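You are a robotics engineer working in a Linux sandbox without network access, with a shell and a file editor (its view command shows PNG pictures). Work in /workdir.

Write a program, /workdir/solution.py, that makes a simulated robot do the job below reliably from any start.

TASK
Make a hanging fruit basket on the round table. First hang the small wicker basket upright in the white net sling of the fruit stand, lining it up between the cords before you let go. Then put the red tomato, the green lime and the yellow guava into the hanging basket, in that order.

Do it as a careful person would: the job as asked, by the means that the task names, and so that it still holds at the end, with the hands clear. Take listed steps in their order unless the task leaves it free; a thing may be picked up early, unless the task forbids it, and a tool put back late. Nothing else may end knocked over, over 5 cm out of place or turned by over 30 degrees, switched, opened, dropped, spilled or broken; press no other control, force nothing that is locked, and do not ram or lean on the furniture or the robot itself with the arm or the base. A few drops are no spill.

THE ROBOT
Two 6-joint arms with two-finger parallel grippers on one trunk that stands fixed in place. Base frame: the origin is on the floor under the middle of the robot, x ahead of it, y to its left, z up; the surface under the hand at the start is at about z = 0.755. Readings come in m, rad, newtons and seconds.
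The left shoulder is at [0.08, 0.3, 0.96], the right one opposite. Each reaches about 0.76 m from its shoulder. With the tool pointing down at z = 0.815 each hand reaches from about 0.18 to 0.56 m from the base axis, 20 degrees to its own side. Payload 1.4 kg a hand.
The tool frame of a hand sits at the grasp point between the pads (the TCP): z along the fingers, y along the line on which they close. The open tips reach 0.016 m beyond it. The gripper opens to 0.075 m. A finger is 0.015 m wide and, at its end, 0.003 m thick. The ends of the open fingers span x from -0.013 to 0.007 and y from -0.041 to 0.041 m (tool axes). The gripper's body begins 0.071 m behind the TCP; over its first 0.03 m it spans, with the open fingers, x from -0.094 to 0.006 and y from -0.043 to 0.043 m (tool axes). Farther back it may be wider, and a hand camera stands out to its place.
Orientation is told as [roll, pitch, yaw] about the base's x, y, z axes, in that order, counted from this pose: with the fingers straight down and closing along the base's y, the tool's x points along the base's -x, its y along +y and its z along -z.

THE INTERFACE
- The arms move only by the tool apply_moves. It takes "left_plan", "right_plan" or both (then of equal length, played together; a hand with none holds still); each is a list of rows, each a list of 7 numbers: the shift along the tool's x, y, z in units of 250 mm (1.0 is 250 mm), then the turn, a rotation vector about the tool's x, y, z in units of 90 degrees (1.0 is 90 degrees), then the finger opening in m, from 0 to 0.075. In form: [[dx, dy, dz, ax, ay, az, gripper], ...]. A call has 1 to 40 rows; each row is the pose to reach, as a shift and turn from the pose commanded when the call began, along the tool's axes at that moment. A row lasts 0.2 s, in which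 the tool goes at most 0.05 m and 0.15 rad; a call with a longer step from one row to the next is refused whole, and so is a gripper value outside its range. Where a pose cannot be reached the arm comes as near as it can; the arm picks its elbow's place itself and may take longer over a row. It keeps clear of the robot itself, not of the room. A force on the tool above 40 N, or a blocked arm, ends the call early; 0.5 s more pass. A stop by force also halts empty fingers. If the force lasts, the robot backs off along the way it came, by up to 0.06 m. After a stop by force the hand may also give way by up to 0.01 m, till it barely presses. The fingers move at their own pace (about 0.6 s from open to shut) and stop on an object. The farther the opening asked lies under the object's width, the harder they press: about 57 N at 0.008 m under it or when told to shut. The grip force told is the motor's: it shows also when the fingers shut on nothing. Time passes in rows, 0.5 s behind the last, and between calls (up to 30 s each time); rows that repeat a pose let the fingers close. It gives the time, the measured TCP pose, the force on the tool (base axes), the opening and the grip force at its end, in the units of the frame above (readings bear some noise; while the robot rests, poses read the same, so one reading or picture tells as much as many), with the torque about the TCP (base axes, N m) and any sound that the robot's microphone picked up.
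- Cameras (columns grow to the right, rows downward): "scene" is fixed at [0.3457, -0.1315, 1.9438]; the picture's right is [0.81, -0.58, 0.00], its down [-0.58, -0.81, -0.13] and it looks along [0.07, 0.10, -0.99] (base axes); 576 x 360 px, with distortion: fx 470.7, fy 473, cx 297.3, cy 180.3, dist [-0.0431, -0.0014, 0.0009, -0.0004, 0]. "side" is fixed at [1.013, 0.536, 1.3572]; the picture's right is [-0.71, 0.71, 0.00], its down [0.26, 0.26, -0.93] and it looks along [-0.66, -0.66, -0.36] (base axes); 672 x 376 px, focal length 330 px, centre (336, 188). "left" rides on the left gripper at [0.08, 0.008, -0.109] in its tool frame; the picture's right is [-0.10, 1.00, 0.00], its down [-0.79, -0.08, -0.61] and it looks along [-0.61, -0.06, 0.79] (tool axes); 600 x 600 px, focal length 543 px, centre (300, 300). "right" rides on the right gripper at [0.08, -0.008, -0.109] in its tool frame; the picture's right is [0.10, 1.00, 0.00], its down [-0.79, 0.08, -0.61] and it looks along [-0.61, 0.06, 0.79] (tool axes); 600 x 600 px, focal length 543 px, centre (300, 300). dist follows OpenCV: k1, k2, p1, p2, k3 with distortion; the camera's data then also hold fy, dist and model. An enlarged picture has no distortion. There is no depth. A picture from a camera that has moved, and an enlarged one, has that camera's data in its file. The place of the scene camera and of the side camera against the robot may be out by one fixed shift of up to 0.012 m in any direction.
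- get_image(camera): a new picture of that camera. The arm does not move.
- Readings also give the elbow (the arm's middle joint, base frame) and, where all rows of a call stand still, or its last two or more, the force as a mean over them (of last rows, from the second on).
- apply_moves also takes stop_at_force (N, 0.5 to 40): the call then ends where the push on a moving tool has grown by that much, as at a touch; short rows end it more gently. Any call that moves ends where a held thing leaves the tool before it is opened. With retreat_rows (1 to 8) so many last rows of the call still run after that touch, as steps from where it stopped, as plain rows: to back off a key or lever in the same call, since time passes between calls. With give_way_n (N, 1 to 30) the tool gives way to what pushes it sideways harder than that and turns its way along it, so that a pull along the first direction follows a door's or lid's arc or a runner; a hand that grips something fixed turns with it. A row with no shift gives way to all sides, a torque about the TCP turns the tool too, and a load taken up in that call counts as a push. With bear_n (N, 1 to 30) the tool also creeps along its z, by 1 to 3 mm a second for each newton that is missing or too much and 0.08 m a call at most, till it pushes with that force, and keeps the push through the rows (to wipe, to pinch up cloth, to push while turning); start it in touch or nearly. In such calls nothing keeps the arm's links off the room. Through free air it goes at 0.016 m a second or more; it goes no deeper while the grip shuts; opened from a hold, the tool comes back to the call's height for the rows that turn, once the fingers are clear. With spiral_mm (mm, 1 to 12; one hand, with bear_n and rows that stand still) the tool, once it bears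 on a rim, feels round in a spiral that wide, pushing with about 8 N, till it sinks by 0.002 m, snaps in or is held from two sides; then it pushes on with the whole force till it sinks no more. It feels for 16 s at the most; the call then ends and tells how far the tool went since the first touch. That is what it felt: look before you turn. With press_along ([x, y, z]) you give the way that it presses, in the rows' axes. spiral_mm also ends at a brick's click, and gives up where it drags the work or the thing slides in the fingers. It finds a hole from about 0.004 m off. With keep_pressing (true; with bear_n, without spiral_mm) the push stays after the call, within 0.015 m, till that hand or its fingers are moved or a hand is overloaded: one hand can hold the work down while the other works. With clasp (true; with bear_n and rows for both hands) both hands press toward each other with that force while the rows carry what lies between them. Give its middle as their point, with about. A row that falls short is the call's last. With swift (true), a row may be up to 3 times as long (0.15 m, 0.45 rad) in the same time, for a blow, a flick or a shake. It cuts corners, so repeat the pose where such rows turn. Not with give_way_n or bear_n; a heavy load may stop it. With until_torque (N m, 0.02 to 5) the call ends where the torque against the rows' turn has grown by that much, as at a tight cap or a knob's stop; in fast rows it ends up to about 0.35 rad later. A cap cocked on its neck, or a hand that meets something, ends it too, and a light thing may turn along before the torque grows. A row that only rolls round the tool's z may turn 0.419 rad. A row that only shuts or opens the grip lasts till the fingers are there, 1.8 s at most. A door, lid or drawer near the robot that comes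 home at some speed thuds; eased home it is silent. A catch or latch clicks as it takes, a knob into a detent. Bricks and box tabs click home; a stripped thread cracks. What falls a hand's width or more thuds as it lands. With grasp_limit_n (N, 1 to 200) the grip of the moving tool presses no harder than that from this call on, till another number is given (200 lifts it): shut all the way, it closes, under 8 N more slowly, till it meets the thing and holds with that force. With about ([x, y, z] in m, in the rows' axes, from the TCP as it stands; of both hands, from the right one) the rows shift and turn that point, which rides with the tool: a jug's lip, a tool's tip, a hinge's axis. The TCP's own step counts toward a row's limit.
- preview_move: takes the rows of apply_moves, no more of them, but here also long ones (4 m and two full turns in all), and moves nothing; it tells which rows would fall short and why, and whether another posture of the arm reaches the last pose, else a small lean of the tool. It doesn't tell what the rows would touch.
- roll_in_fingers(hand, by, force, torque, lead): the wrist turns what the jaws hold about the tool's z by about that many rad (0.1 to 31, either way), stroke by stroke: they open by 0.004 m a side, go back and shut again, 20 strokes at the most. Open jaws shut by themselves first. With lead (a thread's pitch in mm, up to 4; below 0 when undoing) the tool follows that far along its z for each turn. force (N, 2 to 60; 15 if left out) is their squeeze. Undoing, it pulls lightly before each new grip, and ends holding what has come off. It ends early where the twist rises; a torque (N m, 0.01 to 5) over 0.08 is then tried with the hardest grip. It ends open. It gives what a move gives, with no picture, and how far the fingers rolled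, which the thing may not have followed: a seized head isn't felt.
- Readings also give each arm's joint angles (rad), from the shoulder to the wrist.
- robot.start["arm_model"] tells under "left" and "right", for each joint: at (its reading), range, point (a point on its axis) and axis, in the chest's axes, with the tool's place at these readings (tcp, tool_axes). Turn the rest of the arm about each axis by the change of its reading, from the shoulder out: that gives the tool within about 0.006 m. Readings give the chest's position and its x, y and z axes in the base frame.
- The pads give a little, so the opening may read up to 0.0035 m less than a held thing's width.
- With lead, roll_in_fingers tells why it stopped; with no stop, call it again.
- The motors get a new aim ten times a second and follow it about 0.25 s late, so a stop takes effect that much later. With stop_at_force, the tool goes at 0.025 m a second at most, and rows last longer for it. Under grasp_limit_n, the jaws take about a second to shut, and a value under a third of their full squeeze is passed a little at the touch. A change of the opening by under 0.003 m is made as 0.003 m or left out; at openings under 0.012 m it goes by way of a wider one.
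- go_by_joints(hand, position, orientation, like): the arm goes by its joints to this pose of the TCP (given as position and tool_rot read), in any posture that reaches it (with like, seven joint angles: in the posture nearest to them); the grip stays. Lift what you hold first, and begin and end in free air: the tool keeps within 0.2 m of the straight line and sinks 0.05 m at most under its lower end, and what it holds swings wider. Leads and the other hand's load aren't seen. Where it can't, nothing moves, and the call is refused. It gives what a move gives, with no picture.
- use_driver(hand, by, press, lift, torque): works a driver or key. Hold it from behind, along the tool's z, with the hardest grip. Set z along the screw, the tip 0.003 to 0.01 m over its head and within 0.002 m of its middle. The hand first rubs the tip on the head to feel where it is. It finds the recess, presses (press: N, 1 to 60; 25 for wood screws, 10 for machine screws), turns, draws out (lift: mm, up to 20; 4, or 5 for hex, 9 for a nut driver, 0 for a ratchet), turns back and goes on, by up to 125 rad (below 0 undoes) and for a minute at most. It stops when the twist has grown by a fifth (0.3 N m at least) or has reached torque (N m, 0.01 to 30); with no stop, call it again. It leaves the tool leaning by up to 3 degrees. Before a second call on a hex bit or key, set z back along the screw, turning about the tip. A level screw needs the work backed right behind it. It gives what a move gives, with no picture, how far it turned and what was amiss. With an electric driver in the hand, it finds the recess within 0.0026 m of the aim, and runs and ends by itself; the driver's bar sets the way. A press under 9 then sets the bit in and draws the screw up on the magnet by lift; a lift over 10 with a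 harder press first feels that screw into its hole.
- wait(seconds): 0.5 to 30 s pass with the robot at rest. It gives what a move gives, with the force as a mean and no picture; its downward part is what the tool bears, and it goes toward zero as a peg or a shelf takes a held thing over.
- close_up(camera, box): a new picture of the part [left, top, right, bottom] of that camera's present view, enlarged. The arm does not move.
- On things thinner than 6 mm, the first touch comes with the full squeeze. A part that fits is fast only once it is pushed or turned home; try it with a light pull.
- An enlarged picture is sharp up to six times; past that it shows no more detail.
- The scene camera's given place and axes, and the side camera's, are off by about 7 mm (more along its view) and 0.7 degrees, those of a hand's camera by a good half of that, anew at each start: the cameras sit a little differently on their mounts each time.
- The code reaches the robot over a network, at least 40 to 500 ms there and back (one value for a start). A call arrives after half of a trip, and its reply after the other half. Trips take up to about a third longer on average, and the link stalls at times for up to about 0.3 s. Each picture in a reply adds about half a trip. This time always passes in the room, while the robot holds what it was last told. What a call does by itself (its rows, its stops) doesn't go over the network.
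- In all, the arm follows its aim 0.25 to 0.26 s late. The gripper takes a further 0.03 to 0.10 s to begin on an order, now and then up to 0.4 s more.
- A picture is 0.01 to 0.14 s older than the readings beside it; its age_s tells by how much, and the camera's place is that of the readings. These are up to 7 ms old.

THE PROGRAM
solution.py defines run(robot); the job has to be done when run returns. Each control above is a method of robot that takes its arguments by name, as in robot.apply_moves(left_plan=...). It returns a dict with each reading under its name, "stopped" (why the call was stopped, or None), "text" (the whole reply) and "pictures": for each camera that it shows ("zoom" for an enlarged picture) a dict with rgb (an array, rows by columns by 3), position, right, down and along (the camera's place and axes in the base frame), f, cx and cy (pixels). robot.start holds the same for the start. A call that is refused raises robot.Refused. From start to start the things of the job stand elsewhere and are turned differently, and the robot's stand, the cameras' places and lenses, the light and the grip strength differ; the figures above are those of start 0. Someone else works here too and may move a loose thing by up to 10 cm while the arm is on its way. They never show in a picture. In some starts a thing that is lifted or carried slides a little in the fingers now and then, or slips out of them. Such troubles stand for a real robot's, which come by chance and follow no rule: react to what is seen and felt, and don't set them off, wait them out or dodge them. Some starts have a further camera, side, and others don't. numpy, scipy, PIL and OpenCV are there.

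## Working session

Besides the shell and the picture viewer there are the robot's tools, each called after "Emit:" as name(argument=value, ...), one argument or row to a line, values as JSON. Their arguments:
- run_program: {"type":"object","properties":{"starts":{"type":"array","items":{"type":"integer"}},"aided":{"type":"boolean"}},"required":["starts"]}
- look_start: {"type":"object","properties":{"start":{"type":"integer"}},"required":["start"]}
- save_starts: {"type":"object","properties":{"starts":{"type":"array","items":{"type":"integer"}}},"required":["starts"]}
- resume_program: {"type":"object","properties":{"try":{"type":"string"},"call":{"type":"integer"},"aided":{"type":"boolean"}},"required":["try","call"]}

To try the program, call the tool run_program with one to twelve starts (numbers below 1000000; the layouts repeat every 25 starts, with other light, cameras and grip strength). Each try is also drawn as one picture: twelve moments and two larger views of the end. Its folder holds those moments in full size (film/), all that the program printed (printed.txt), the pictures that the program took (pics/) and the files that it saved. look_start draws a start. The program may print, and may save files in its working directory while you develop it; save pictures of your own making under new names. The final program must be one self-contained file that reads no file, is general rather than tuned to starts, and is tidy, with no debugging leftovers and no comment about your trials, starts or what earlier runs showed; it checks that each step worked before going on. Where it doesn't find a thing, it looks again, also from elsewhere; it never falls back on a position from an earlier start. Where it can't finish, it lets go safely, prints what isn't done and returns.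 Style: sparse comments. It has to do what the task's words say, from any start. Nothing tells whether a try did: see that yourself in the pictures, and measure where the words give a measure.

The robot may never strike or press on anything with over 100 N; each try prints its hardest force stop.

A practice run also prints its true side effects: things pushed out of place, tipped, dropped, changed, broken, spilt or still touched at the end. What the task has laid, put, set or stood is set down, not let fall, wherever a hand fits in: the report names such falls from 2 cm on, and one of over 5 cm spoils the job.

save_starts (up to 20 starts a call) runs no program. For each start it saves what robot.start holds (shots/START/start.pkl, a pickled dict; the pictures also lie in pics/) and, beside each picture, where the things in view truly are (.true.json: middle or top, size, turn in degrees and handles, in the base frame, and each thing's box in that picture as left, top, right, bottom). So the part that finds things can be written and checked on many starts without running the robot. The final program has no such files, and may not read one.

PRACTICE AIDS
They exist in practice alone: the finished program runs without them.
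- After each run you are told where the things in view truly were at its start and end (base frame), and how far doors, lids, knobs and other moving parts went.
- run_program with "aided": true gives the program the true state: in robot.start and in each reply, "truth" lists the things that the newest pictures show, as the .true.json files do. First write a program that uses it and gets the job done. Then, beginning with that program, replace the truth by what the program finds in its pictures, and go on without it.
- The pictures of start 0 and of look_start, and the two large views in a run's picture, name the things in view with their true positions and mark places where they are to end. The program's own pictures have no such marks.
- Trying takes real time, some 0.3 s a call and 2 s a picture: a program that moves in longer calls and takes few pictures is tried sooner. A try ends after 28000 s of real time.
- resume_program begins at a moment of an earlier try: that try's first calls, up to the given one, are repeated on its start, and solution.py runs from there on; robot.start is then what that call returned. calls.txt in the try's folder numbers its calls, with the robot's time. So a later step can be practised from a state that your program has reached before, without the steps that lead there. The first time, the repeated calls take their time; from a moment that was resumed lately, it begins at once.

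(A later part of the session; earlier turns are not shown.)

View /tmp/m.png

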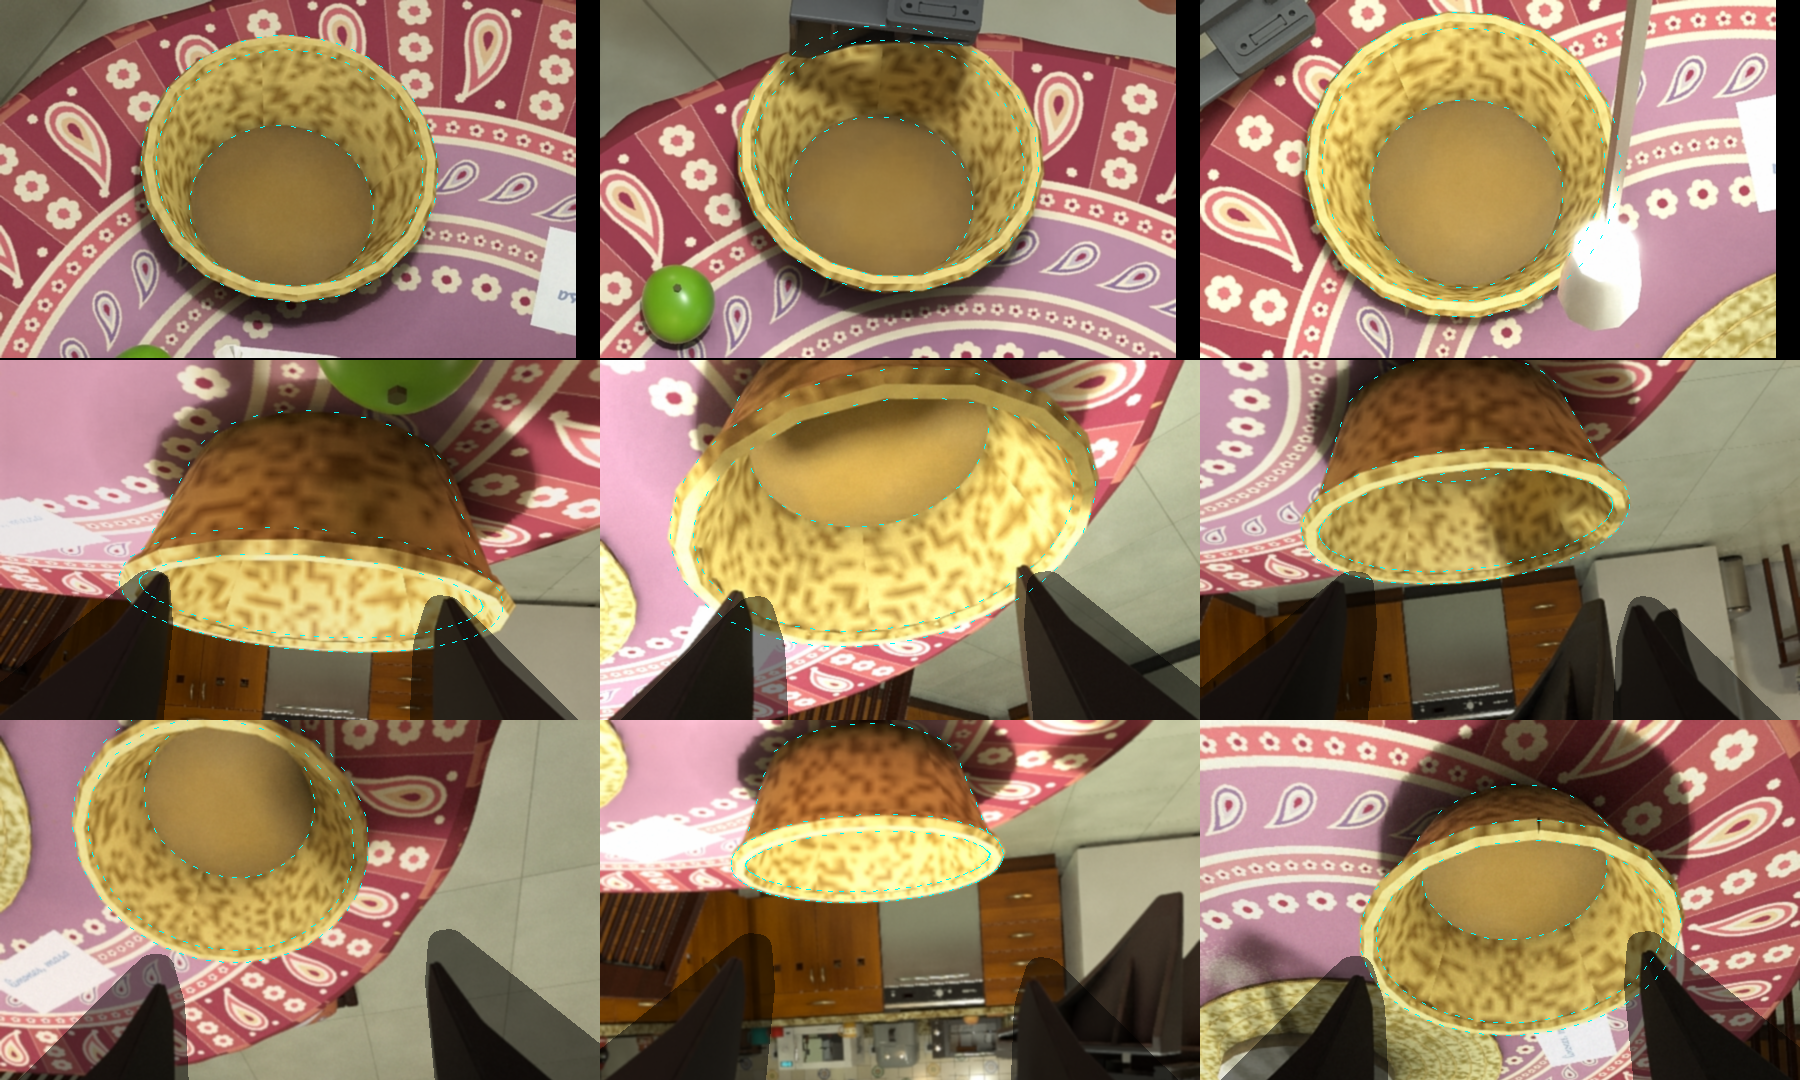

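```bash
cd /workdir && ls && wc -l src/*.py && cat build.sh && cat src/p1_geom.py src/p2_vision.py
```

```text
build.sh
dev.py
fit2.py
fit3.py
fit4.py
fitmodel.py
mont.py
pics
runs
shots
solution.py
src
start0
tbl.py
   65 src/base0.py
   20 src/base1.py
   20 src/e1.py
   36 src/e2.py
   50 src/e3.py
   10 src/e4.py
   13 src/e5.py
   10 src/e6.py
   27 src/e7.py
  170 src/p1_geom.py
  182 src/p2_vision.py
  120 src/p3_find.py
  162 src/p4_arms.py
   97 src/p5_room.py
  347 src/p6_job.py
   63 src/z_log.py
 1392 total
#!/bin/bash
cd /workdir; if [ "$1" = final ]; then cat src/p[0-9]*.py > solution.py; else cat src/p[0-9]*.py src/z_log.py > solution.py; fi
"""Hangs the wicker basket in the stand's sling, then puts the tomato, lime and guava into it."""
import itertools

import cv2
import numpy as np
from scipy.optimize import least_squares
from scipy.spatial import cKDTree
from scipy.spatial.transform import Rotation

UP = np.array([0.0, 0.0, 1.0])
DOWNWARD = np.diag([-1.0, 1.0, -1.0])
TABLE_Z = 0.755
SIDES = {"left": 1, "right": -1}
OPEN = 0.075
rad = np.radians
norm = np.linalg.norm
inv = np.linalg.inv


class Setback(Exception):
    """A step did not work."""


# ---------------------------------------------------------------- poses (4 x 4, or stacks of them)

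def unit(v):
    return v / np.maximum(norm(v, axis=-1, keepdims=True), 1e-12)


def turn(vector):
    return Rotation.from_rotvec(vector).as_matrix()


def turn_of(R):
    return Rotation.from_matrix(R).as_rotvec()


def frame(R=np.eye(3), p=np.zeros(3)):
    R, p = np.asarray(R, float), np.asarray(p, float)
    T = np.zeros(np.broadcast_shapes(R.shape[:-2], p.shape[:-1]) + (4, 4))
    T[..., :3, :3], T[..., :3, 3], T[..., 3, 3] = R, p, 1
    return T


def apply(T, points):
    points = np.asarray(points, float)
    if points.ndim == 1:
        return T[..., :3, :3] @ points + T[..., :3, 3]
    return points @ np.swapaxes(T[..., :3, :3], -1, -2) + T[..., None, :3, 3]


def shifted(T, by):
    return frame(T[..., :3, :3], T[..., :3, 3] + by)


def nudged(T, twist, pivot):
    """T turned about the pivot and shifted; twist is (shift, rotation vector)."""
    R = turn(twist[3:])
    return frame(R, pivot - R @ pivot + twist[:3]) @ T


def upright(p, yaw):
    return frame(turn(np.multiply.outer(yaw, UP)), p)


def yaw_of(T):
    return np.arctan2(T[1, 0], T[0, 0])


def tilt_of(T):
    return np.arccos(np.clip(T[2, 2], -1, 1))


def aim(heading, pitch, lean=0.0):
    """Tool axes: from straight down, pitched forward toward the heading and leaning sideways."""
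    angles = np.stack(np.broadcast_arrays(heading, lean, -np.asarray(pitch)), -1)
    return Rotation.from_euler("ZXY", angles).as_matrix() @ DOWNWARD


def line(A, B, step, step_turn):
    """Poses from A (left out) to B in equal steps."""
    d, w = B[:3, 3] - A[:3, 3], turn_of(B[:3, :3] @ A[:3, :3].T)
    n = int(np.ceil(max(norm(d) / step, norm(w) / step_turn, 1)))
    k = np.arange(1, n + 1)[:, None] / n
    return frame(turn(k * w) @ A[:3, :3], A[:3, 3] + k * d)


def grid(*axes):
    return [a.ravel() for a in np.meshgrid(*axes, indexing="ij")]


# ---------------------------------------------------------------- shapes of the things

def ring(rx, ry, z, n):
    t = np.arange(n) * 2 * np.pi / n
    return (np.c_[rx * np.cos(t), ry * np.sin(t), np.full(n, z)],
            unit(np.c_[-rx * np.sin(t), ry * np.cos(t), np.zeros(n)]))


def sling_cord(half_width, sag):
    t = np.linspace(0, 1, 7)
    belly = 4 * t * (1 - t)
    return np.c_[-0.032 + 0.234 * t, half_width * belly, 0.350 - 0.108 * t - sag * belly]


def stand_bars():
    """Points, directions and radii of the stand's cords and poles; x runs from post to tip."""
    net = np.array([sling_cord(w, s) for w, s in
                    ((-0.055, 0.074), (-0.0275, 0.119), (0, 0.134), (0.0275, 0.119), (0.055, 0.074))])
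    parts = [(net[0], 0.0049, 0.012), (net[4], 0.0049, 0.012)]
    parts += [(cord[1:-1], 0.0026, 0.02) for cord in net[1:4]]
    parts += [(half[:, k], 0.0026, 0.02) for half in (net[:2], net[3:]) for k in range(1, 6)]
    parts += [([[-0.054, 0, 0.03], [-0.042, 0, 0.143], [-0.035, 0, 0.253], [-0.032, 0, 0.36]], 0.008, 0.018),
              ([[-0.037, 0, 0.1], [0.021, 0, 0.079], [0.134, 0, 0.115], net[0, 6]], 0.007, 0.018)]
    rows = []
    for points, radius, step in parts:
        for a, b in itertools.pairwise(np.array(points, float)):
            n = max(1, round(norm(b - a) / step))
            rows += [[*(a + (b - a) * (k + 0.5) / n), *unit(b - a), radius] for k in range(n)]
    rows = np.array(rows)
    return rows[:, :3], rows[:, 3:6], rows[:, 6]


STAND_BARS = stand_bars()
STAND_Z = TABLE_Z + 0.004
BASE_RADIUS, BASE_HEIGHT = 0.085, 0.016
SEAT = np.array([0.112, 0.0, 0.229])

RIM_R, RIM_Z, RIM_TUBE = 0.0835, 0.063, 0.0041
FOOT_R, FLOOR_R, FLOOR_Z = 0.061, 0.058, 0.004
WALL_LEAN = rad(19)

# Length and width.
FRUIT = {"tomato": (0.072, 0.047), "lime": (0.048, 0.0445), "guava": (0.052, 0.0455)}


def stand_outline(eye):
    points, directions = ring(BASE_RADIUS, BASE_RADIUS, BASE_HEIGHT, 28)
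    return [np.concatenate(pair) for pair in zip(STAND_BARS, (points, directions, np.zeros(28)))]


def basket_outline(eye):
    """The rim, and what shows of floor, foot and wall to an eye given in the basket's frame."""
    def through_opening(points):
        at = points + (eye - points) * ((RIM_Z - points[:, 2]) / (eye[2] - points[:, 2]))[:, None]
        return np.hypot(at[:, 0], at[:, 1]) / RIM_R if eye[2] > RIM_Z else np.full(len(points), 9.0)

    def facing(points):
        outward = np.cos(WALL_LEAN) * unit(points * [1, 1, 0]) - np.sin(WALL_LEAN) * UP
        return (outward * unit(eye - points)).sum(1)

    rim, floor, foot = ring(RIM_R, RIM_R, RIM_Z, 56), ring(FLOOR_R, FLOOR_R, FLOOR_Z, 36), ring(FOOT_R, FOOT_R, 0, 36)
    shown = [(rim, (facing(rim[0]) > 0) | (eye[2] > RIM_Z), RIM_TUBE),
             (floor, through_opening(floor[0]) < 0.9, 0.0),
             (foot, (facing(foot[0]) > 0.1) & (through_opening(foot[0]) > 1.1), 0.0)]
    low, high = ring(FOOT_R, FOOT_R, 0, 180)[0], ring(RIM_R, RIM_R, RIM_Z, 180)[0]
    front = facing(low) > 0
    for k in np.flatnonzero(front != np.roll(front, 1)):
        points = low[k] + np.outer(np.linspace(0.1, 0.8, 6), high[k] - low[k])
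        shown.append(((points, np.tile(unit(high[k] - low[k]), (6, 1))), through_opening(points) > 1.1, 0.0))
    return [np.concatenate(part) for part in
            zip(*[(p[keep], d[keep], np.full(keep.sum(), r)) for (p, d), keep, r in shown])]


def finger(opening, sign, levels):
    """Corners of slices through one finger, in the tool frame."""
    inner = opening / 2
    return np.array([[x, sign * y, 0.016 - 0.074 * t]
                     for t in levels for x in (0.005, -0.008 - 0.077 * t)
                     for y in (inner, inner + 0.003 + 0.027 * t)])


# ---------------------------------------------------------------- pictures

class View:
    """One picture without distortion, with its camera's pose (axes: right, down, along)."""

    def __init__(self, picture):
        rgb = np.ascontiguousarray(picture["rgb"])
        self.f, self.centre = picture["f"], np.array([picture["cx"], picture["cy"]]) - 0.5
        if picture.get("dist") is not None:
            lens = np.array([[self.f, 0, self.centre[0]], [0, picture.get("fy", self.f), self.centre[1]], [0, 0, 1]])
            ideal = lens.copy()
            ideal[1, 1] = self.f
            rgb = cv2.undistort(rgb, lens, np.array(picture["dist"], float), None, ideal)
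        self.rgb = cv2.GaussianBlur(rgb.astype(np.float32), (0, 0), 0.7)
        axes = np.array([picture["right"], picture["down"], picture["along"]], float).T
        self.pose = frame(turn(turn_of(axes)), picture["position"])
        self.free = np.ones(rgb.shape[:2], np.uint8)
        self.size = np.array(rgb.shape[1::-1])
        self._edges = {}

    @property
    def eye(self):
        return self.pose[:3, 3]

    def project(self, points):
        local = (np.asarray(points) - self.eye) @ self.pose[:3, :3]
        depth = np.maximum(local[..., 2], 0.01)
        return self.centre + self.f * local[..., :2] / depth[..., None], depth

    def ray(self, pixel):
        flat = (np.asarray(pixel, float) - self.centre) / self.f
        return unit(np.concatenate([flat, np.ones_like(flat[..., :1])], -1) @ self.pose[:3, :3].T)

    def on_level(self, pixel, z):
        ray = self.ray(pixel)
        return self.eye + ray * ((z - self.eye[2]) / np.minimum(ray[..., 2], -1e-3))[..., None]

    def sample(self, image, pixels):
        flat = np.clip(pixels, -9, 9999).astype(np.float32).reshape(len(pixels), -1, 2)
        values = cv2.remap(image, flat[..., 0], flat[..., 1], cv2.INTER_LINEAR)
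        return values.reshape(pixels.shape[:-1] + image.shape[2:])

    def shows(self, pixels):
        return (self.sample(self.free, pixels) > 0) & (pixels > 3).all(-1) & (pixels < self.size - 4).all(-1)

    def cover(self, points, grow):
        """Marks the part of the picture that a convex thing hides."""
        hull = cv2.convexHull(np.clip(self.project(points)[0], -4000, 4000).astype(np.int32))
        cv2.fillConvexPoly(self.free, hull, 0)
        cv2.polylines(self.free, [hull], True, 0, 2 * grow)
        self._edges = {}

    def cover_gripper(self, tool, opening):
        for sign in (1, -1):
            self.cover(apply(tool, finger(opening, sign, (0, 1))), 12)
        self.cover(apply(tool, list(itertools.product((-0.094, 0.006), (-0.07, 0.07), (-0.056, -0.09)))), 12)

    def edges(self, blur):
        """For eight directions, how clearly an edge faces that way."""
        if not self._edges:
            gx, gy = (cv2.Sobel(self.rgb, -1, *order, scale=1 / 8) for order in ((1, 0), (0, 1)))
            x, y = np.meshgrid(np.arange(-5, 6), np.arange(-5, 6))
            maps = []
            for c, s in zip(np.cos(np.arange(8) * np.pi / 8), np.sin(np.arange(8) * np.pi / 8)):
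                streak = np.exp(-(x * c + y * s) ** 2 / 0.7 - (y * c - x * s) ** 2 / 18)
                maps.append(norm(cv2.filter2D(gx * c + gy * s, -1, streak / streak.sum()), axis=2))
            maps = np.array(maps, np.float32)
            top = maps.max(0) + 1e-3
            maps = (maps / top) ** 6 * top / (top + 6)
            self._edges[0] = (maps - maps.mean(0)) * self.free
        if blur not in self._edges:
            maps = np.array([cv2.GaussianBlur(m, (0, 0), blur) for m in self._edges[0]])
            maps[:, [0, -1]] = maps[:, :, [0, -1]] = 0
            self._edges[blur] = maps
        return self._edges[blur]


# ---------------------------------------------------------------- fitting an outline to pictures

class Outline:
    """A thing's outline as one view should show it, and how it moves with the thing's twist."""

    def __init__(self, view, shape, pose, pivot):
        points, directions, radii = shape(apply(inv(pose), view.eye))
        points, directions = apply(pose, points), directions @ pose[:3, :3].T
        self.view = view
        self.pixels, depth = view.project(points)
        self.along = unit(view.project(points + 1e-4 * directions)[0] - self.pixels)
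        self.across = self.along[:, ::-1] * [-1, 1]
        self.half = radii * view.f / depth
        moves = [np.broadcast_to(e, points.shape) for e in np.eye(3)] + [np.cross(e, points - pivot) for e in np.eye(3)]
        self.motion = np.stack([(view.project(points + 1e-5 * m)[0] - self.pixels) / 1e-5 for m in moves], -1)
        self.slope = np.einsum("ni,nij->nj", self.across, self.motion)
        self.shown = view.shows(self.pixels)

    def support(self, twists, blur):
        maps = self.view.edges(blur)
        width, height = self.view.size
        facing = np.round(np.arctan2(self.across[:, 1], self.across[:, 0]) * 8 / np.pi).astype(np.int32) % 8
        total = np.zeros(len(twists))
        for start in range(0, len(twists), 4000):
            chunk = twists[start:start + 4000].astype(np.float32)
            x, y = (chunk @ self.motion[:, k].T.astype(np.float32) for k in (0, 1))
            for sign in (1, -1):
                at = (self.pixels + sign * self.half[:, None] * self.across + 0.5).astype(np.float32)
                column = np.clip(x + at[:, 0], 0, width - 1).astype(np.int32)
                row = np.clip(y + at[:, 1], 0, height - 1).astype(np.int32)
                total[start:start + 4000] += maps.take((facing * height + row) * width + column).sum(1) / 2
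        return total

    def match(self, window):
        """Offset of the best edge, or pair of edges for a cord, from each point; and its strength."""
        span = int(window + min(self.half.max(), 40) + 3)
        offsets = np.arange(-2 * span, 2 * span + 1) / 2
        strip = self.pixels[:, None] + self.across[:, None] * offsets[:, None]
        colours = np.mean([self.view.sample(self.view.rgb, strip + k * self.along[:, None])
                           for k in (-3, -1.5, 0, 1.5, 3)], 0)
        rise = norm(np.gradient(colours, axis=1), axis=2) * 2
        near = cv2.dilate(rise, np.ones((1, 7), np.uint8))
        edge = (rise / (near + 1e-3)) ** 4 * rise / (rise + 6) * self.view.shows(strip)
        edge = cv2.GaussianBlur(edge, (7, 1), 1.2) * 1.2
        middle = np.flatnonzero(np.abs(offsets) <= window)
        gap = np.round(2 * np.minimum(self.half, 40)).astype(int)[:, None]
        first, second = (np.take_along_axis(edge, middle + sign * gap, 1) for sign in (-1, 1))
        score = 0.7 * np.sqrt(first * second) + 0.15 * (first + second)
        weight = (score * np.exp(-(offsets[middle] / window) ** 2)) ** 6 + 1e-12
        weight *= np.abs(np.arange(len(middle)) - weight.argmax(1)[:, None]) <= 3
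        weight /= weight.sum(1, keepdims=True)
        return weight @ offsets[middle], (weight * score).sum(1) * self.shown


def doubt(pivot, shift, twist, about=None):
    """Covariance of a twist about the pivot, for errors in place and in turn about another point."""
    lever = np.zeros(3) if about is None else pivot - about
    mix = np.eye(6)
    mix[:3, 3:] = np.cross(np.eye(3), lever).T
    return mix @ np.diag(np.r_[np.ones(3) * shift, np.ones(3) * twist] ** 2) @ mix.T


def polish(views, shape, guess, pivot, spread, twist):
    stiff = inv(spread)
    for window in (7, 6, 5, 4, 3, 3, 3):
        pose = nudged(guess, twist, pivot)
        outlines = [Outline(view, shape, pose, pivot + twist[:3]) for view in views]
        offset, strength = map(np.concatenate, zip(*[o.match(window) for o in outlines]))
        slope = np.concatenate([o.slope for o in outlines])
        step = np.zeros(6)
        for _ in range(4):
            weight = 0.5 * strength ** 2 / (1 + ((offset - slope @ step) / (window / 3)) ** 2) ** 2
            step = np.linalg.solve(stiff + (slope.T * weight) @ slope, (slope.T * weight) @ offset - stiff @ twist)
        twist = twist + step
    hit = strength * np.exp(-((offset - slope @ step) / 1.5) ** 2)
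    shown = sum(o.shown.sum() for o in outlines)
    return twist, hit.sum() - 0.15 * shown - 0.5 * twist @ stiff @ twist, hit.sum() / max(shown, 30)


def fit(views, shape, guess, pivot, spread, samples=20000):
    """The pose near the guess whose outline lies best on the pictures' edges, and how well (0 to 1)."""
    random = np.random.default_rng(0)
    outlines = [Outline(view, shape, guess, pivot) for view in views]
    slope = np.concatenate([o.slope[o.shown] for o in outlines])
    if len(slope) < 20:
        return guess, 0.0
    stiff, pixel = inv(spread), slope.T @ slope / len(slope)
    twists = random.standard_normal((samples, 6)) @ np.linalg.cholesky(spread).T * 1.2
    for blur, keep in ((4, 200), (3, 150), (2, 100), (1.5, 0)):
        score = sum(o.support(twists, blur) for o in outlines)
        score -= 0.15 * np.einsum("ni,ij,nj->n", twists, stiff, twists)
        twists = twists[np.argsort(-score)]
        if keep:
            jitter = np.linalg.cholesky(inv(4 * stiff + pixel * 3 / blur ** 2))
            twists = np.repeat(twists[:keep], 25, 0) + random.standard_normal((25 * keep, 6)) @ jitter.T
    results = []
    for _ in range(4):
        if len(twists):
            results.append(polish(views, shape, guess, pivot, spread, twists[0]))
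            apart = twists - twists[0]
            twists = twists[np.einsum("ni,ij,nj->n", apart, pixel, apart) > 9]
    twist, _, quality = max(results, key=lambda result: result[1])
    return nudged(guess, twist, pivot), quality
```

```bash
cd /workdir && cat src/p3_find.py src/p4_arms.py
```

```text
# ---------------------------------------------------------------- finding things

# Lowest and highest hue in degrees, and lowest saturation.
COLOURS = {"tomato": (3, 21, 0.62), "lime": (69, 115, 0.42), "guava": (47, 68, 0.48), "basket": (24, 52, 0.4)}


def colour_map(view, name):
    hue, saturation, value = cv2.split(cv2.cvtColor(view.rgb / 255, cv2.COLOR_RGB2HSV))
    low, high, vivid = COLOURS[name]
    within = np.minimum(np.minimum(hue - low, high - hue) / 4, (saturation - vivid) / 0.1)
    return np.clip(within + 0.5, 0, 1) * (value > 0.1) * view.free


def pale_map(view):
    _, saturation, value = cv2.split(cv2.cvtColor(view.rgb / 255, cv2.COLOR_RGB2HSV))
    return np.clip((0.33 - saturation) / 0.15, 0, 1) * (value > 0.25) * view.free


def best_apart(poses, score, count, apart):
    """The best poses, none of which lies close to a better one."""
    poses, chosen = poses[np.argsort(-score)[:2000]], []
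    while len(poses) and len(chosen) < count:
        chosen.append(poses[0])
        poses = poses[np.abs(poses - poses[0]).max((1, 2)) > apart]
    return chosen


def mean_over(view, image, poses, points):
    return np.concatenate([view.sample(image, view.project(apply(chunk, points))[0]).mean(1)
                           for chunk in np.array_split(poses, len(poses) // 8000 + 1)])


def stand_guesses(view):
    """Places on the table where pale cords and poles stand over a pale round base."""
    x, y = grid(np.arange(0.35, 0.8, 0.006), np.arange(-0.36, 0.3, 0.006))
    places, pale = frame(p=np.c_[x, y, np.full(len(x), STAND_Z)]), pale_map(view)
    base = np.vstack([ring(r, r, BASE_HEIGHT, n)[0] for r, n in ((0.035, 5), (0.07, 12))])
    score = mean_over(view, pale, places, base) - mean_over(view, pale, places, ring(0.12, 0.12, 0, 12)[0])
    places = places[np.argsort(-score)[:700]]
    poses = (places[:, None] @ upright(np.zeros(3), rad(np.arange(0, 360, 4)))).reshape(-1, 4, 4)
    pixel = view.f / norm(view.eye - apply(places[0], SEAT))
    points, directions, radii = (part[::2] for part in stand_outline(view.eye))
    maps, score = view.edges(0.002 * pixel), []
    for chunk in np.array_split(poses, 20):
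        pixels = view.project(apply(chunk, points))[0]
        across = unit(view.project(apply(chunk, points + 1e-3 * directions))[0] - pixels)[..., ::-1] * [-1, 1]
        facing = np.round(np.arctan2(across[..., 1], across[..., 0]) * 8 / np.pi).astype(int) % 8
        sides = [np.clip(pixels + sign * pixel * radii[:, None] * across + 0.5, 0, view.size - 1).astype(int) for sign in (1, -1)]
        edge = sum(maps[facing, at[..., 1], at[..., 0]] for at in sides)
        score.append(edge.mean(1) + 0.2 * view.sample(pale, pixels).mean(1))
    return best_apart(poses, np.concatenate(score), 4, 0.1)


def basket_guesses(view):
    x, y = grid(np.arange(0.2, 0.8, 0.005), np.arange(-0.35, 0.48, 0.005))
    poses = upright(np.c_[x, y, np.full(len(x), TABLE_Z)], 0 * x)
    wicker = colour_map(view, "basket")
    inside = np.vstack([ring(r, r, RIM_Z, n)[0] for r, n in ((0.025, 6), (0.05, 12), (0.074, 24))])
    score = mean_over(view, wicker, poses, inside) - mean_over(view, wicker, poses, ring(0.1, 0.1, RIM_Z, 24)[0])
    return best_apart(poses[score > 0.25], score[score > 0.25], 3, 0.04)


def fruit_edge(view, name, places):
    """Rays along the edge of the fruit-coloured patch that best suits one of the places."""
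    colour = colour_map(view, name)
    length, width = FRUIT[name]
    across = [ring(r, r, 0, 16)[0] @ view.pose[:3, :3].T for r in (0.15 * width, 0.38 * width, 0.68 * length)]
    poses = frame(p=places)
    score = mean_over(view, colour, poses, np.vstack(across[:2])) - mean_over(view, colour, poses, across[2])
    if score.max() < 0.3:
        return None, None
    place = places[score.argmax()]
    middle, depth = view.project(place)
    radius = width / 2 * view.f / depth
    mask = (colour > 0.5).astype(np.uint8)
    mask &= cv2.circle(np.zeros_like(mask), np.round(middle).astype(int).tolist(), int(radius * 1.5 * length / width), 1, -1)
    for operation, share in ((cv2.MORPH_CLOSE, 0.04), (cv2.MORPH_OPEN, 0.2)):
        mask = cv2.morphologyEx(mask, operation, cv2.getStructuringElement(cv2.MORPH_ELLIPSE, (int(share * radius) * 2 + 1,) * 2))
    contours = cv2.findContours(mask, cv2.RETR_EXTERNAL, cv2.CHAIN_APPROX_NONE)[0]
    if not contours:
        return None, None
    edge = max(contours, key=cv2.contourArea)[:, 0].astype(float)
    edge = edge[np.linspace(0, len(edge) - 1, 60).astype(int)]
    outward = unit(edge - edge.mean(0))
    return place, view.ray(edge)[view.shows(edge + 3 * outward)]


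def find_fruit(view, name, places, sure=(0.05, 0.05, 0.006)):
    """Pose of the fruit (x along its length) near one of the places, and the share of its edge that fits."""
    place, rays = fruit_edge(view, name, places)
    if place is None or len(rays) < 12:
        return None, 0.0
    length, width = FRUIT[name]
    pixel = norm(place - view.eye) / view.f

    def misses(state):
        yaw, taper, fringe = state[3:]
        axis = np.array([np.cos(yaw), np.sin(yaw), 0])
        squeeze = np.eye(3) - (1 - width / length) * np.outer(axis, axis)
        ways, middle = unit(rays @ squeeze), squeeze @ (state[:3] - view.eye)
        nearest = ways * (ways @ middle)[:, None] - middle
        along = unit(nearest) @ axis
        radius = width / 2 * (1 + taper * along * (1 - along ** 2)) - fringe * pixel
        return (norm(nearest, axis=1) - radius) / (0.001 + 0.5 * pixel)

    def errors(state):
        miss = misses(state)
        return np.r_[0.7 * np.sign(miss) * np.sqrt(np.log1p(miss ** 2)), (state[:3] - place) / sure,
                     state[4] / (length / width - 0.9), (state[5] - 1) / 0.7]

    best = min((least_squares(errors, [*place, yaw, 0, 1], x_scale=[0.01, 0.01, 0.01, 1, 1, 5], max_nfev=40)
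                for yaw in (0.5, 1.5, 2.5)), key=lambda result: result.cost)
    return upright(best.x[:3], best.x[3]), (np.abs(misses(best.x)) < 1.5).sum() / 60


def table_places(name):
    x, y = grid(np.arange(0.15, 0.85, 0.005), np.arange(-0.42, 0.45, 0.005))
    return np.c_[x, y, np.full(len(x), TABLE_Z + FRUIT[name][1] / 2)]


# ---------------------------------------------------------------- the arms

UPPER_ARM, FOREARM, WRIST_LINK = 0.264, 0.2522, 0.074
TRUNK_EDGE = np.array([0.14, 0.85])
JOINT_LOW = np.array([-2.58, -1.53, 0.035, -1.535, 0.035, -2.06])
JOINT_HIGH = np.array([3.02, 2.06, 3.05, 1.535, 3.1, 2.06])


def posture(side, tool):
    """For tool poses: joint angles, the margin of reach, and balls (x, y, z, radius) round the links."""
    sign = SIDES[side]
    x, y, z, tcp = np.moveaxis(tool[..., :3, :], -1, 0)
    mount = np.array([0.06, 0.3 * sign, 0.96])
    wrist = tcp - 0.1666 * z - 0.0435 * x
    out = unit((wrist - mount) * [1, 1, 0])

    def in_plane(angle):
        return np.sin(angle)[..., None] * out + np.cos(angle)[..., None] * UP

    lean = np.arctan2((z * out).sum(-1), z[..., 2]) % (2 * np.pi)
    shoulder, fore_end = mount + 0.02 * out, wrist - WRIST_LINK * in_plane(lean)
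    span = fore_end - shoulder
    reach = norm(span, axis=-1)
    bend = np.arccos(np.clip((reach ** 2 - UPPER_ARM ** 2 - FOREARM ** 2) / (2 * UPPER_ARM * FOREARM), -1, 1))
    lift = (np.arctan2((span * out).sum(-1), span[..., 2])
            - np.arctan2(FOREARM * np.sin(bend), UPPER_ARM + FOREARM * np.cos(bend)))
    swivel = in_plane(lean - np.pi / 2)
    joints = np.stack([-sign * np.arctan2(out[..., 1], out[..., 0]), lift, bend + 0.24, lean - lift - bend - 0.24,
                       np.pi / 2 + sign * np.arcsin(np.clip((z * np.cross(UP, out)).sum(-1), -1, 1)),
                       -sign * np.arctan2((y * swivel).sum(-1), -(x * swivel).sum(-1))], -1)
    margin = np.minimum(UPPER_ARM + FOREARM - reach, 0.1 * np.minimum(joints - JOINT_LOW, JOINT_HIGH - joints).min(-1))
    elbow = shoulder + UPPER_ARM * in_plane(lift)
    links = [(elbow, 0.085), (fore_end, 0.05), (wrist, 0.045), (wrist + 0.06 * swivel, 0.045)]
    links += [(elbow + share * (fore_end - elbow), 0.085 - 0.04 * share) for share in (0.35, 0.7)]
    return joints, margin, np.stack([balls(centre, radius) for centre, radius in links], -2)


def balls(centres, radius):
    centres = np.asarray(centres, float)
    return np.concatenate([centres, np.full(centres.shape[:-1] + (1,), radius)], -1)


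def placed(T, shape):
    centres = apply(T, shape[:, :3])
    return np.concatenate([centres, np.broadcast_to(shape[:, 3:], centres.shape[:-1] + (1,))], -1)


def gripper_balls(opening):
    corners = np.vstack([finger(opening, sign, (0, 0.2, 0.4, 0.6, 0.8, 1)) for sign in (1, -1)]).reshape(-1, 4, 3)
    return np.vstack([balls(corners.reshape(-1, 3), 0.001), balls((corners[:, 1] + corners[:, 3]) / 2, 0.001),
                      balls(list(itertools.product((-0.074, -0.044, -0.014), (-0.025, 0.025), [-0.08])), 0.027),
                      balls([[-0.0435, 0, -0.125]], 0.033), balls([[0.09, 0, -0.127]], 0.02),
                      balls([[0.015, 0, -0.13], [0.05, 0, -0.13]], 0.015)])


class Arm:
    """One arm. Poses are those of the room, which differ from the readings by a twist and an offset."""

    def __init__(self, robot, side):
        self.robot, self.side = robot, side
        self.twist, self.offset, self.known = np.eye(3), np.zeros(3), False
        self.read(robot.start)
        self.command, self.grip = self.reading, OPEN
        self.mount = inv(self.reading) @ View(robot.start["pictures"][side]).pose

    def read(self, reply):
        self.reading = frame(Rotation.from_euler("xyz", reply[self.side + "_tool_rot"]).as_matrix() @ DOWNWARD,
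                             reply[self.side + "_position"])
        self.opening = reply[self.side + "_opening"]

    @property
    def pose(self):
        return frame(self.twist @ self.reading[:3, :3], self.reading[:3, 3] + self.offset)

    def as_read(self, poses):
        return frame(self.twist.T @ poses[..., :3, :3], poses[..., :3, 3] - self.offset)

    def correct(self, by):
        """Takes note that the hand truly stands elsewhere, by this much."""
        pose = by @ self.pose
        self.twist, self.offset = pose[:3, :3] @ self.reading[:3, :3].T, pose[:3, 3] - self.reading[:3, 3]
        self.known = True

    def body(self, poses, opening):
        """Joint angles, the margin that reach and trunk leave, and the balls of gripper and links."""
        poses_read, gripper = self.as_read(poses), gripper_balls(opening)
        joints, margin, links = posture(self.side, poses_read)
        own = placed(poses_read, gripper)
        trunk = norm(np.maximum(own[..., [0, 2]] - TRUNK_EDGE, 0), axis=-1) - own[..., 3] - 0.018
        return (joints, np.minimum(margin, trunk.min(-1)),
                np.concatenate([placed(poses, gripper), links + np.r_[self.offset, 0]], -2))

    def doubt(self, pivot):
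        return doubt(pivot, *((0.005, 0.03) if self.known else ([0.016, 0.016, 0.007], 0.05)), self.pose[:3, 3])

    def send(self, commands, **options):
        for start in range(0, len(commands), 40):
            steps = inv(self.command) @ commands[start:start + 40]
            rows = np.c_[steps[:, :3, 3] / 0.25, turn_of(steps[:, :3, :3]) / (np.pi / 2), np.full(len(steps), self.grip)]
            reply = self.robot.apply_moves(**{self.side + "_plan": rows.tolist()}, **options)
            self.command = self.command @ steps[-1]
            self.read(reply)
            if reply["stopped"] or norm((self.command - self.reading)[:3, 3]) > 0.035:
                self.command = self.reading
                raise Setback(f"the {self.side} arm was stopped: {reply['stopped'] or 'it fell short'}")

    def follow(self, poses, step=0.03):
        stops = [self.command, *(self.as_read(pose) for pose in poses)]
        self.send(np.concatenate([line(a, b, step, 4 * step) for a, b in itertools.pairwise(stops)]))

    def nudge(self, pose, step=0.015):
        """A short straight move that allows for how far the soft joints now rest from their command."""
        lag = np.clip((self.command - self.reading)[:3, 3], -0.02, 0.02)
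        sag = np.clip(turn_of(self.command[:3, :3] @ self.reading[:3, :3].T), -0.1, 0.1)
        self.follow([frame(turn(sag) @ pose[:3, :3], pose[:3, 3] + lag)], step)

    def settle(self, pose, within=0.002, tries=3):
        for _ in range(tries):
            if norm((pose - self.pose)[:3, 3]) < within and norm(turn_of(pose[:3, :3] @ self.pose[:3, :3].T)) < 10 * within:
                break
            self.nudge(pose)

    def fingers(self, opening, force=None):
        self.grip = float(np.clip(opening, 0, OPEN))
        self.send(np.array([self.command] * (4 if force else 1)), **({"grasp_limit_n": force} if force else {}))

    def look(self, *_):
        view = View(self.robot.get_image(camera=self.side)["pictures"][self.side])
        self.reading = view.pose @ inv(self.mount)
        view.pose = self.pose @ self.mount
        view.cover_gripper(self.pose, self.opening)
        return view

    def aimed_at(self, target, axes, distance, dip=0.3):
        """Poses with these tool axes whose camera has the target that far off, dip above the picture's middle."""
        eye = self.mount[:3, 3] + np.multiply.outer(distance, self.mount[:3, :3] @ unit(np.array([0, -dip, 1])))
        return frame(axes, target - np.einsum("...ij,...j->...i", axes, eye))


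class Camera:
    """A fixed camera, with the correction that brings it into line with the room."""

    def __init__(self, robot, name):
        self.robot, self.name = robot, name
        self.whole, self.fix, self.known = View(robot.start["pictures"][name]), np.eye(4), False

    def correct(self, by):
        self.fix, self.known = by @ self.fix, True

    def doubt(self, pivot):
        return doubt(pivot, *((0.002, 0.002) if self.known else (0.014, 0.012)), self.whole.eye)

    def look(self, middle, radius):
        pixel, depth = self.whole.project(apply(inv(self.fix), middle))
        half = np.clip(radius * self.whole.f / depth, 30, self.whole.size[1] / 2) * self.whole.size / self.whole.size[1]
        pixel = np.clip(pixel, half, self.whole.size - half)
        reply = self.robot.close_up(camera=self.name, box=np.round(np.r_[pixel - half, pixel + half]).astype(int).tolist())
        view = View(reply["pictures"]["zoom"])
        view.pose = self.fix @ view.pose
        return view
```

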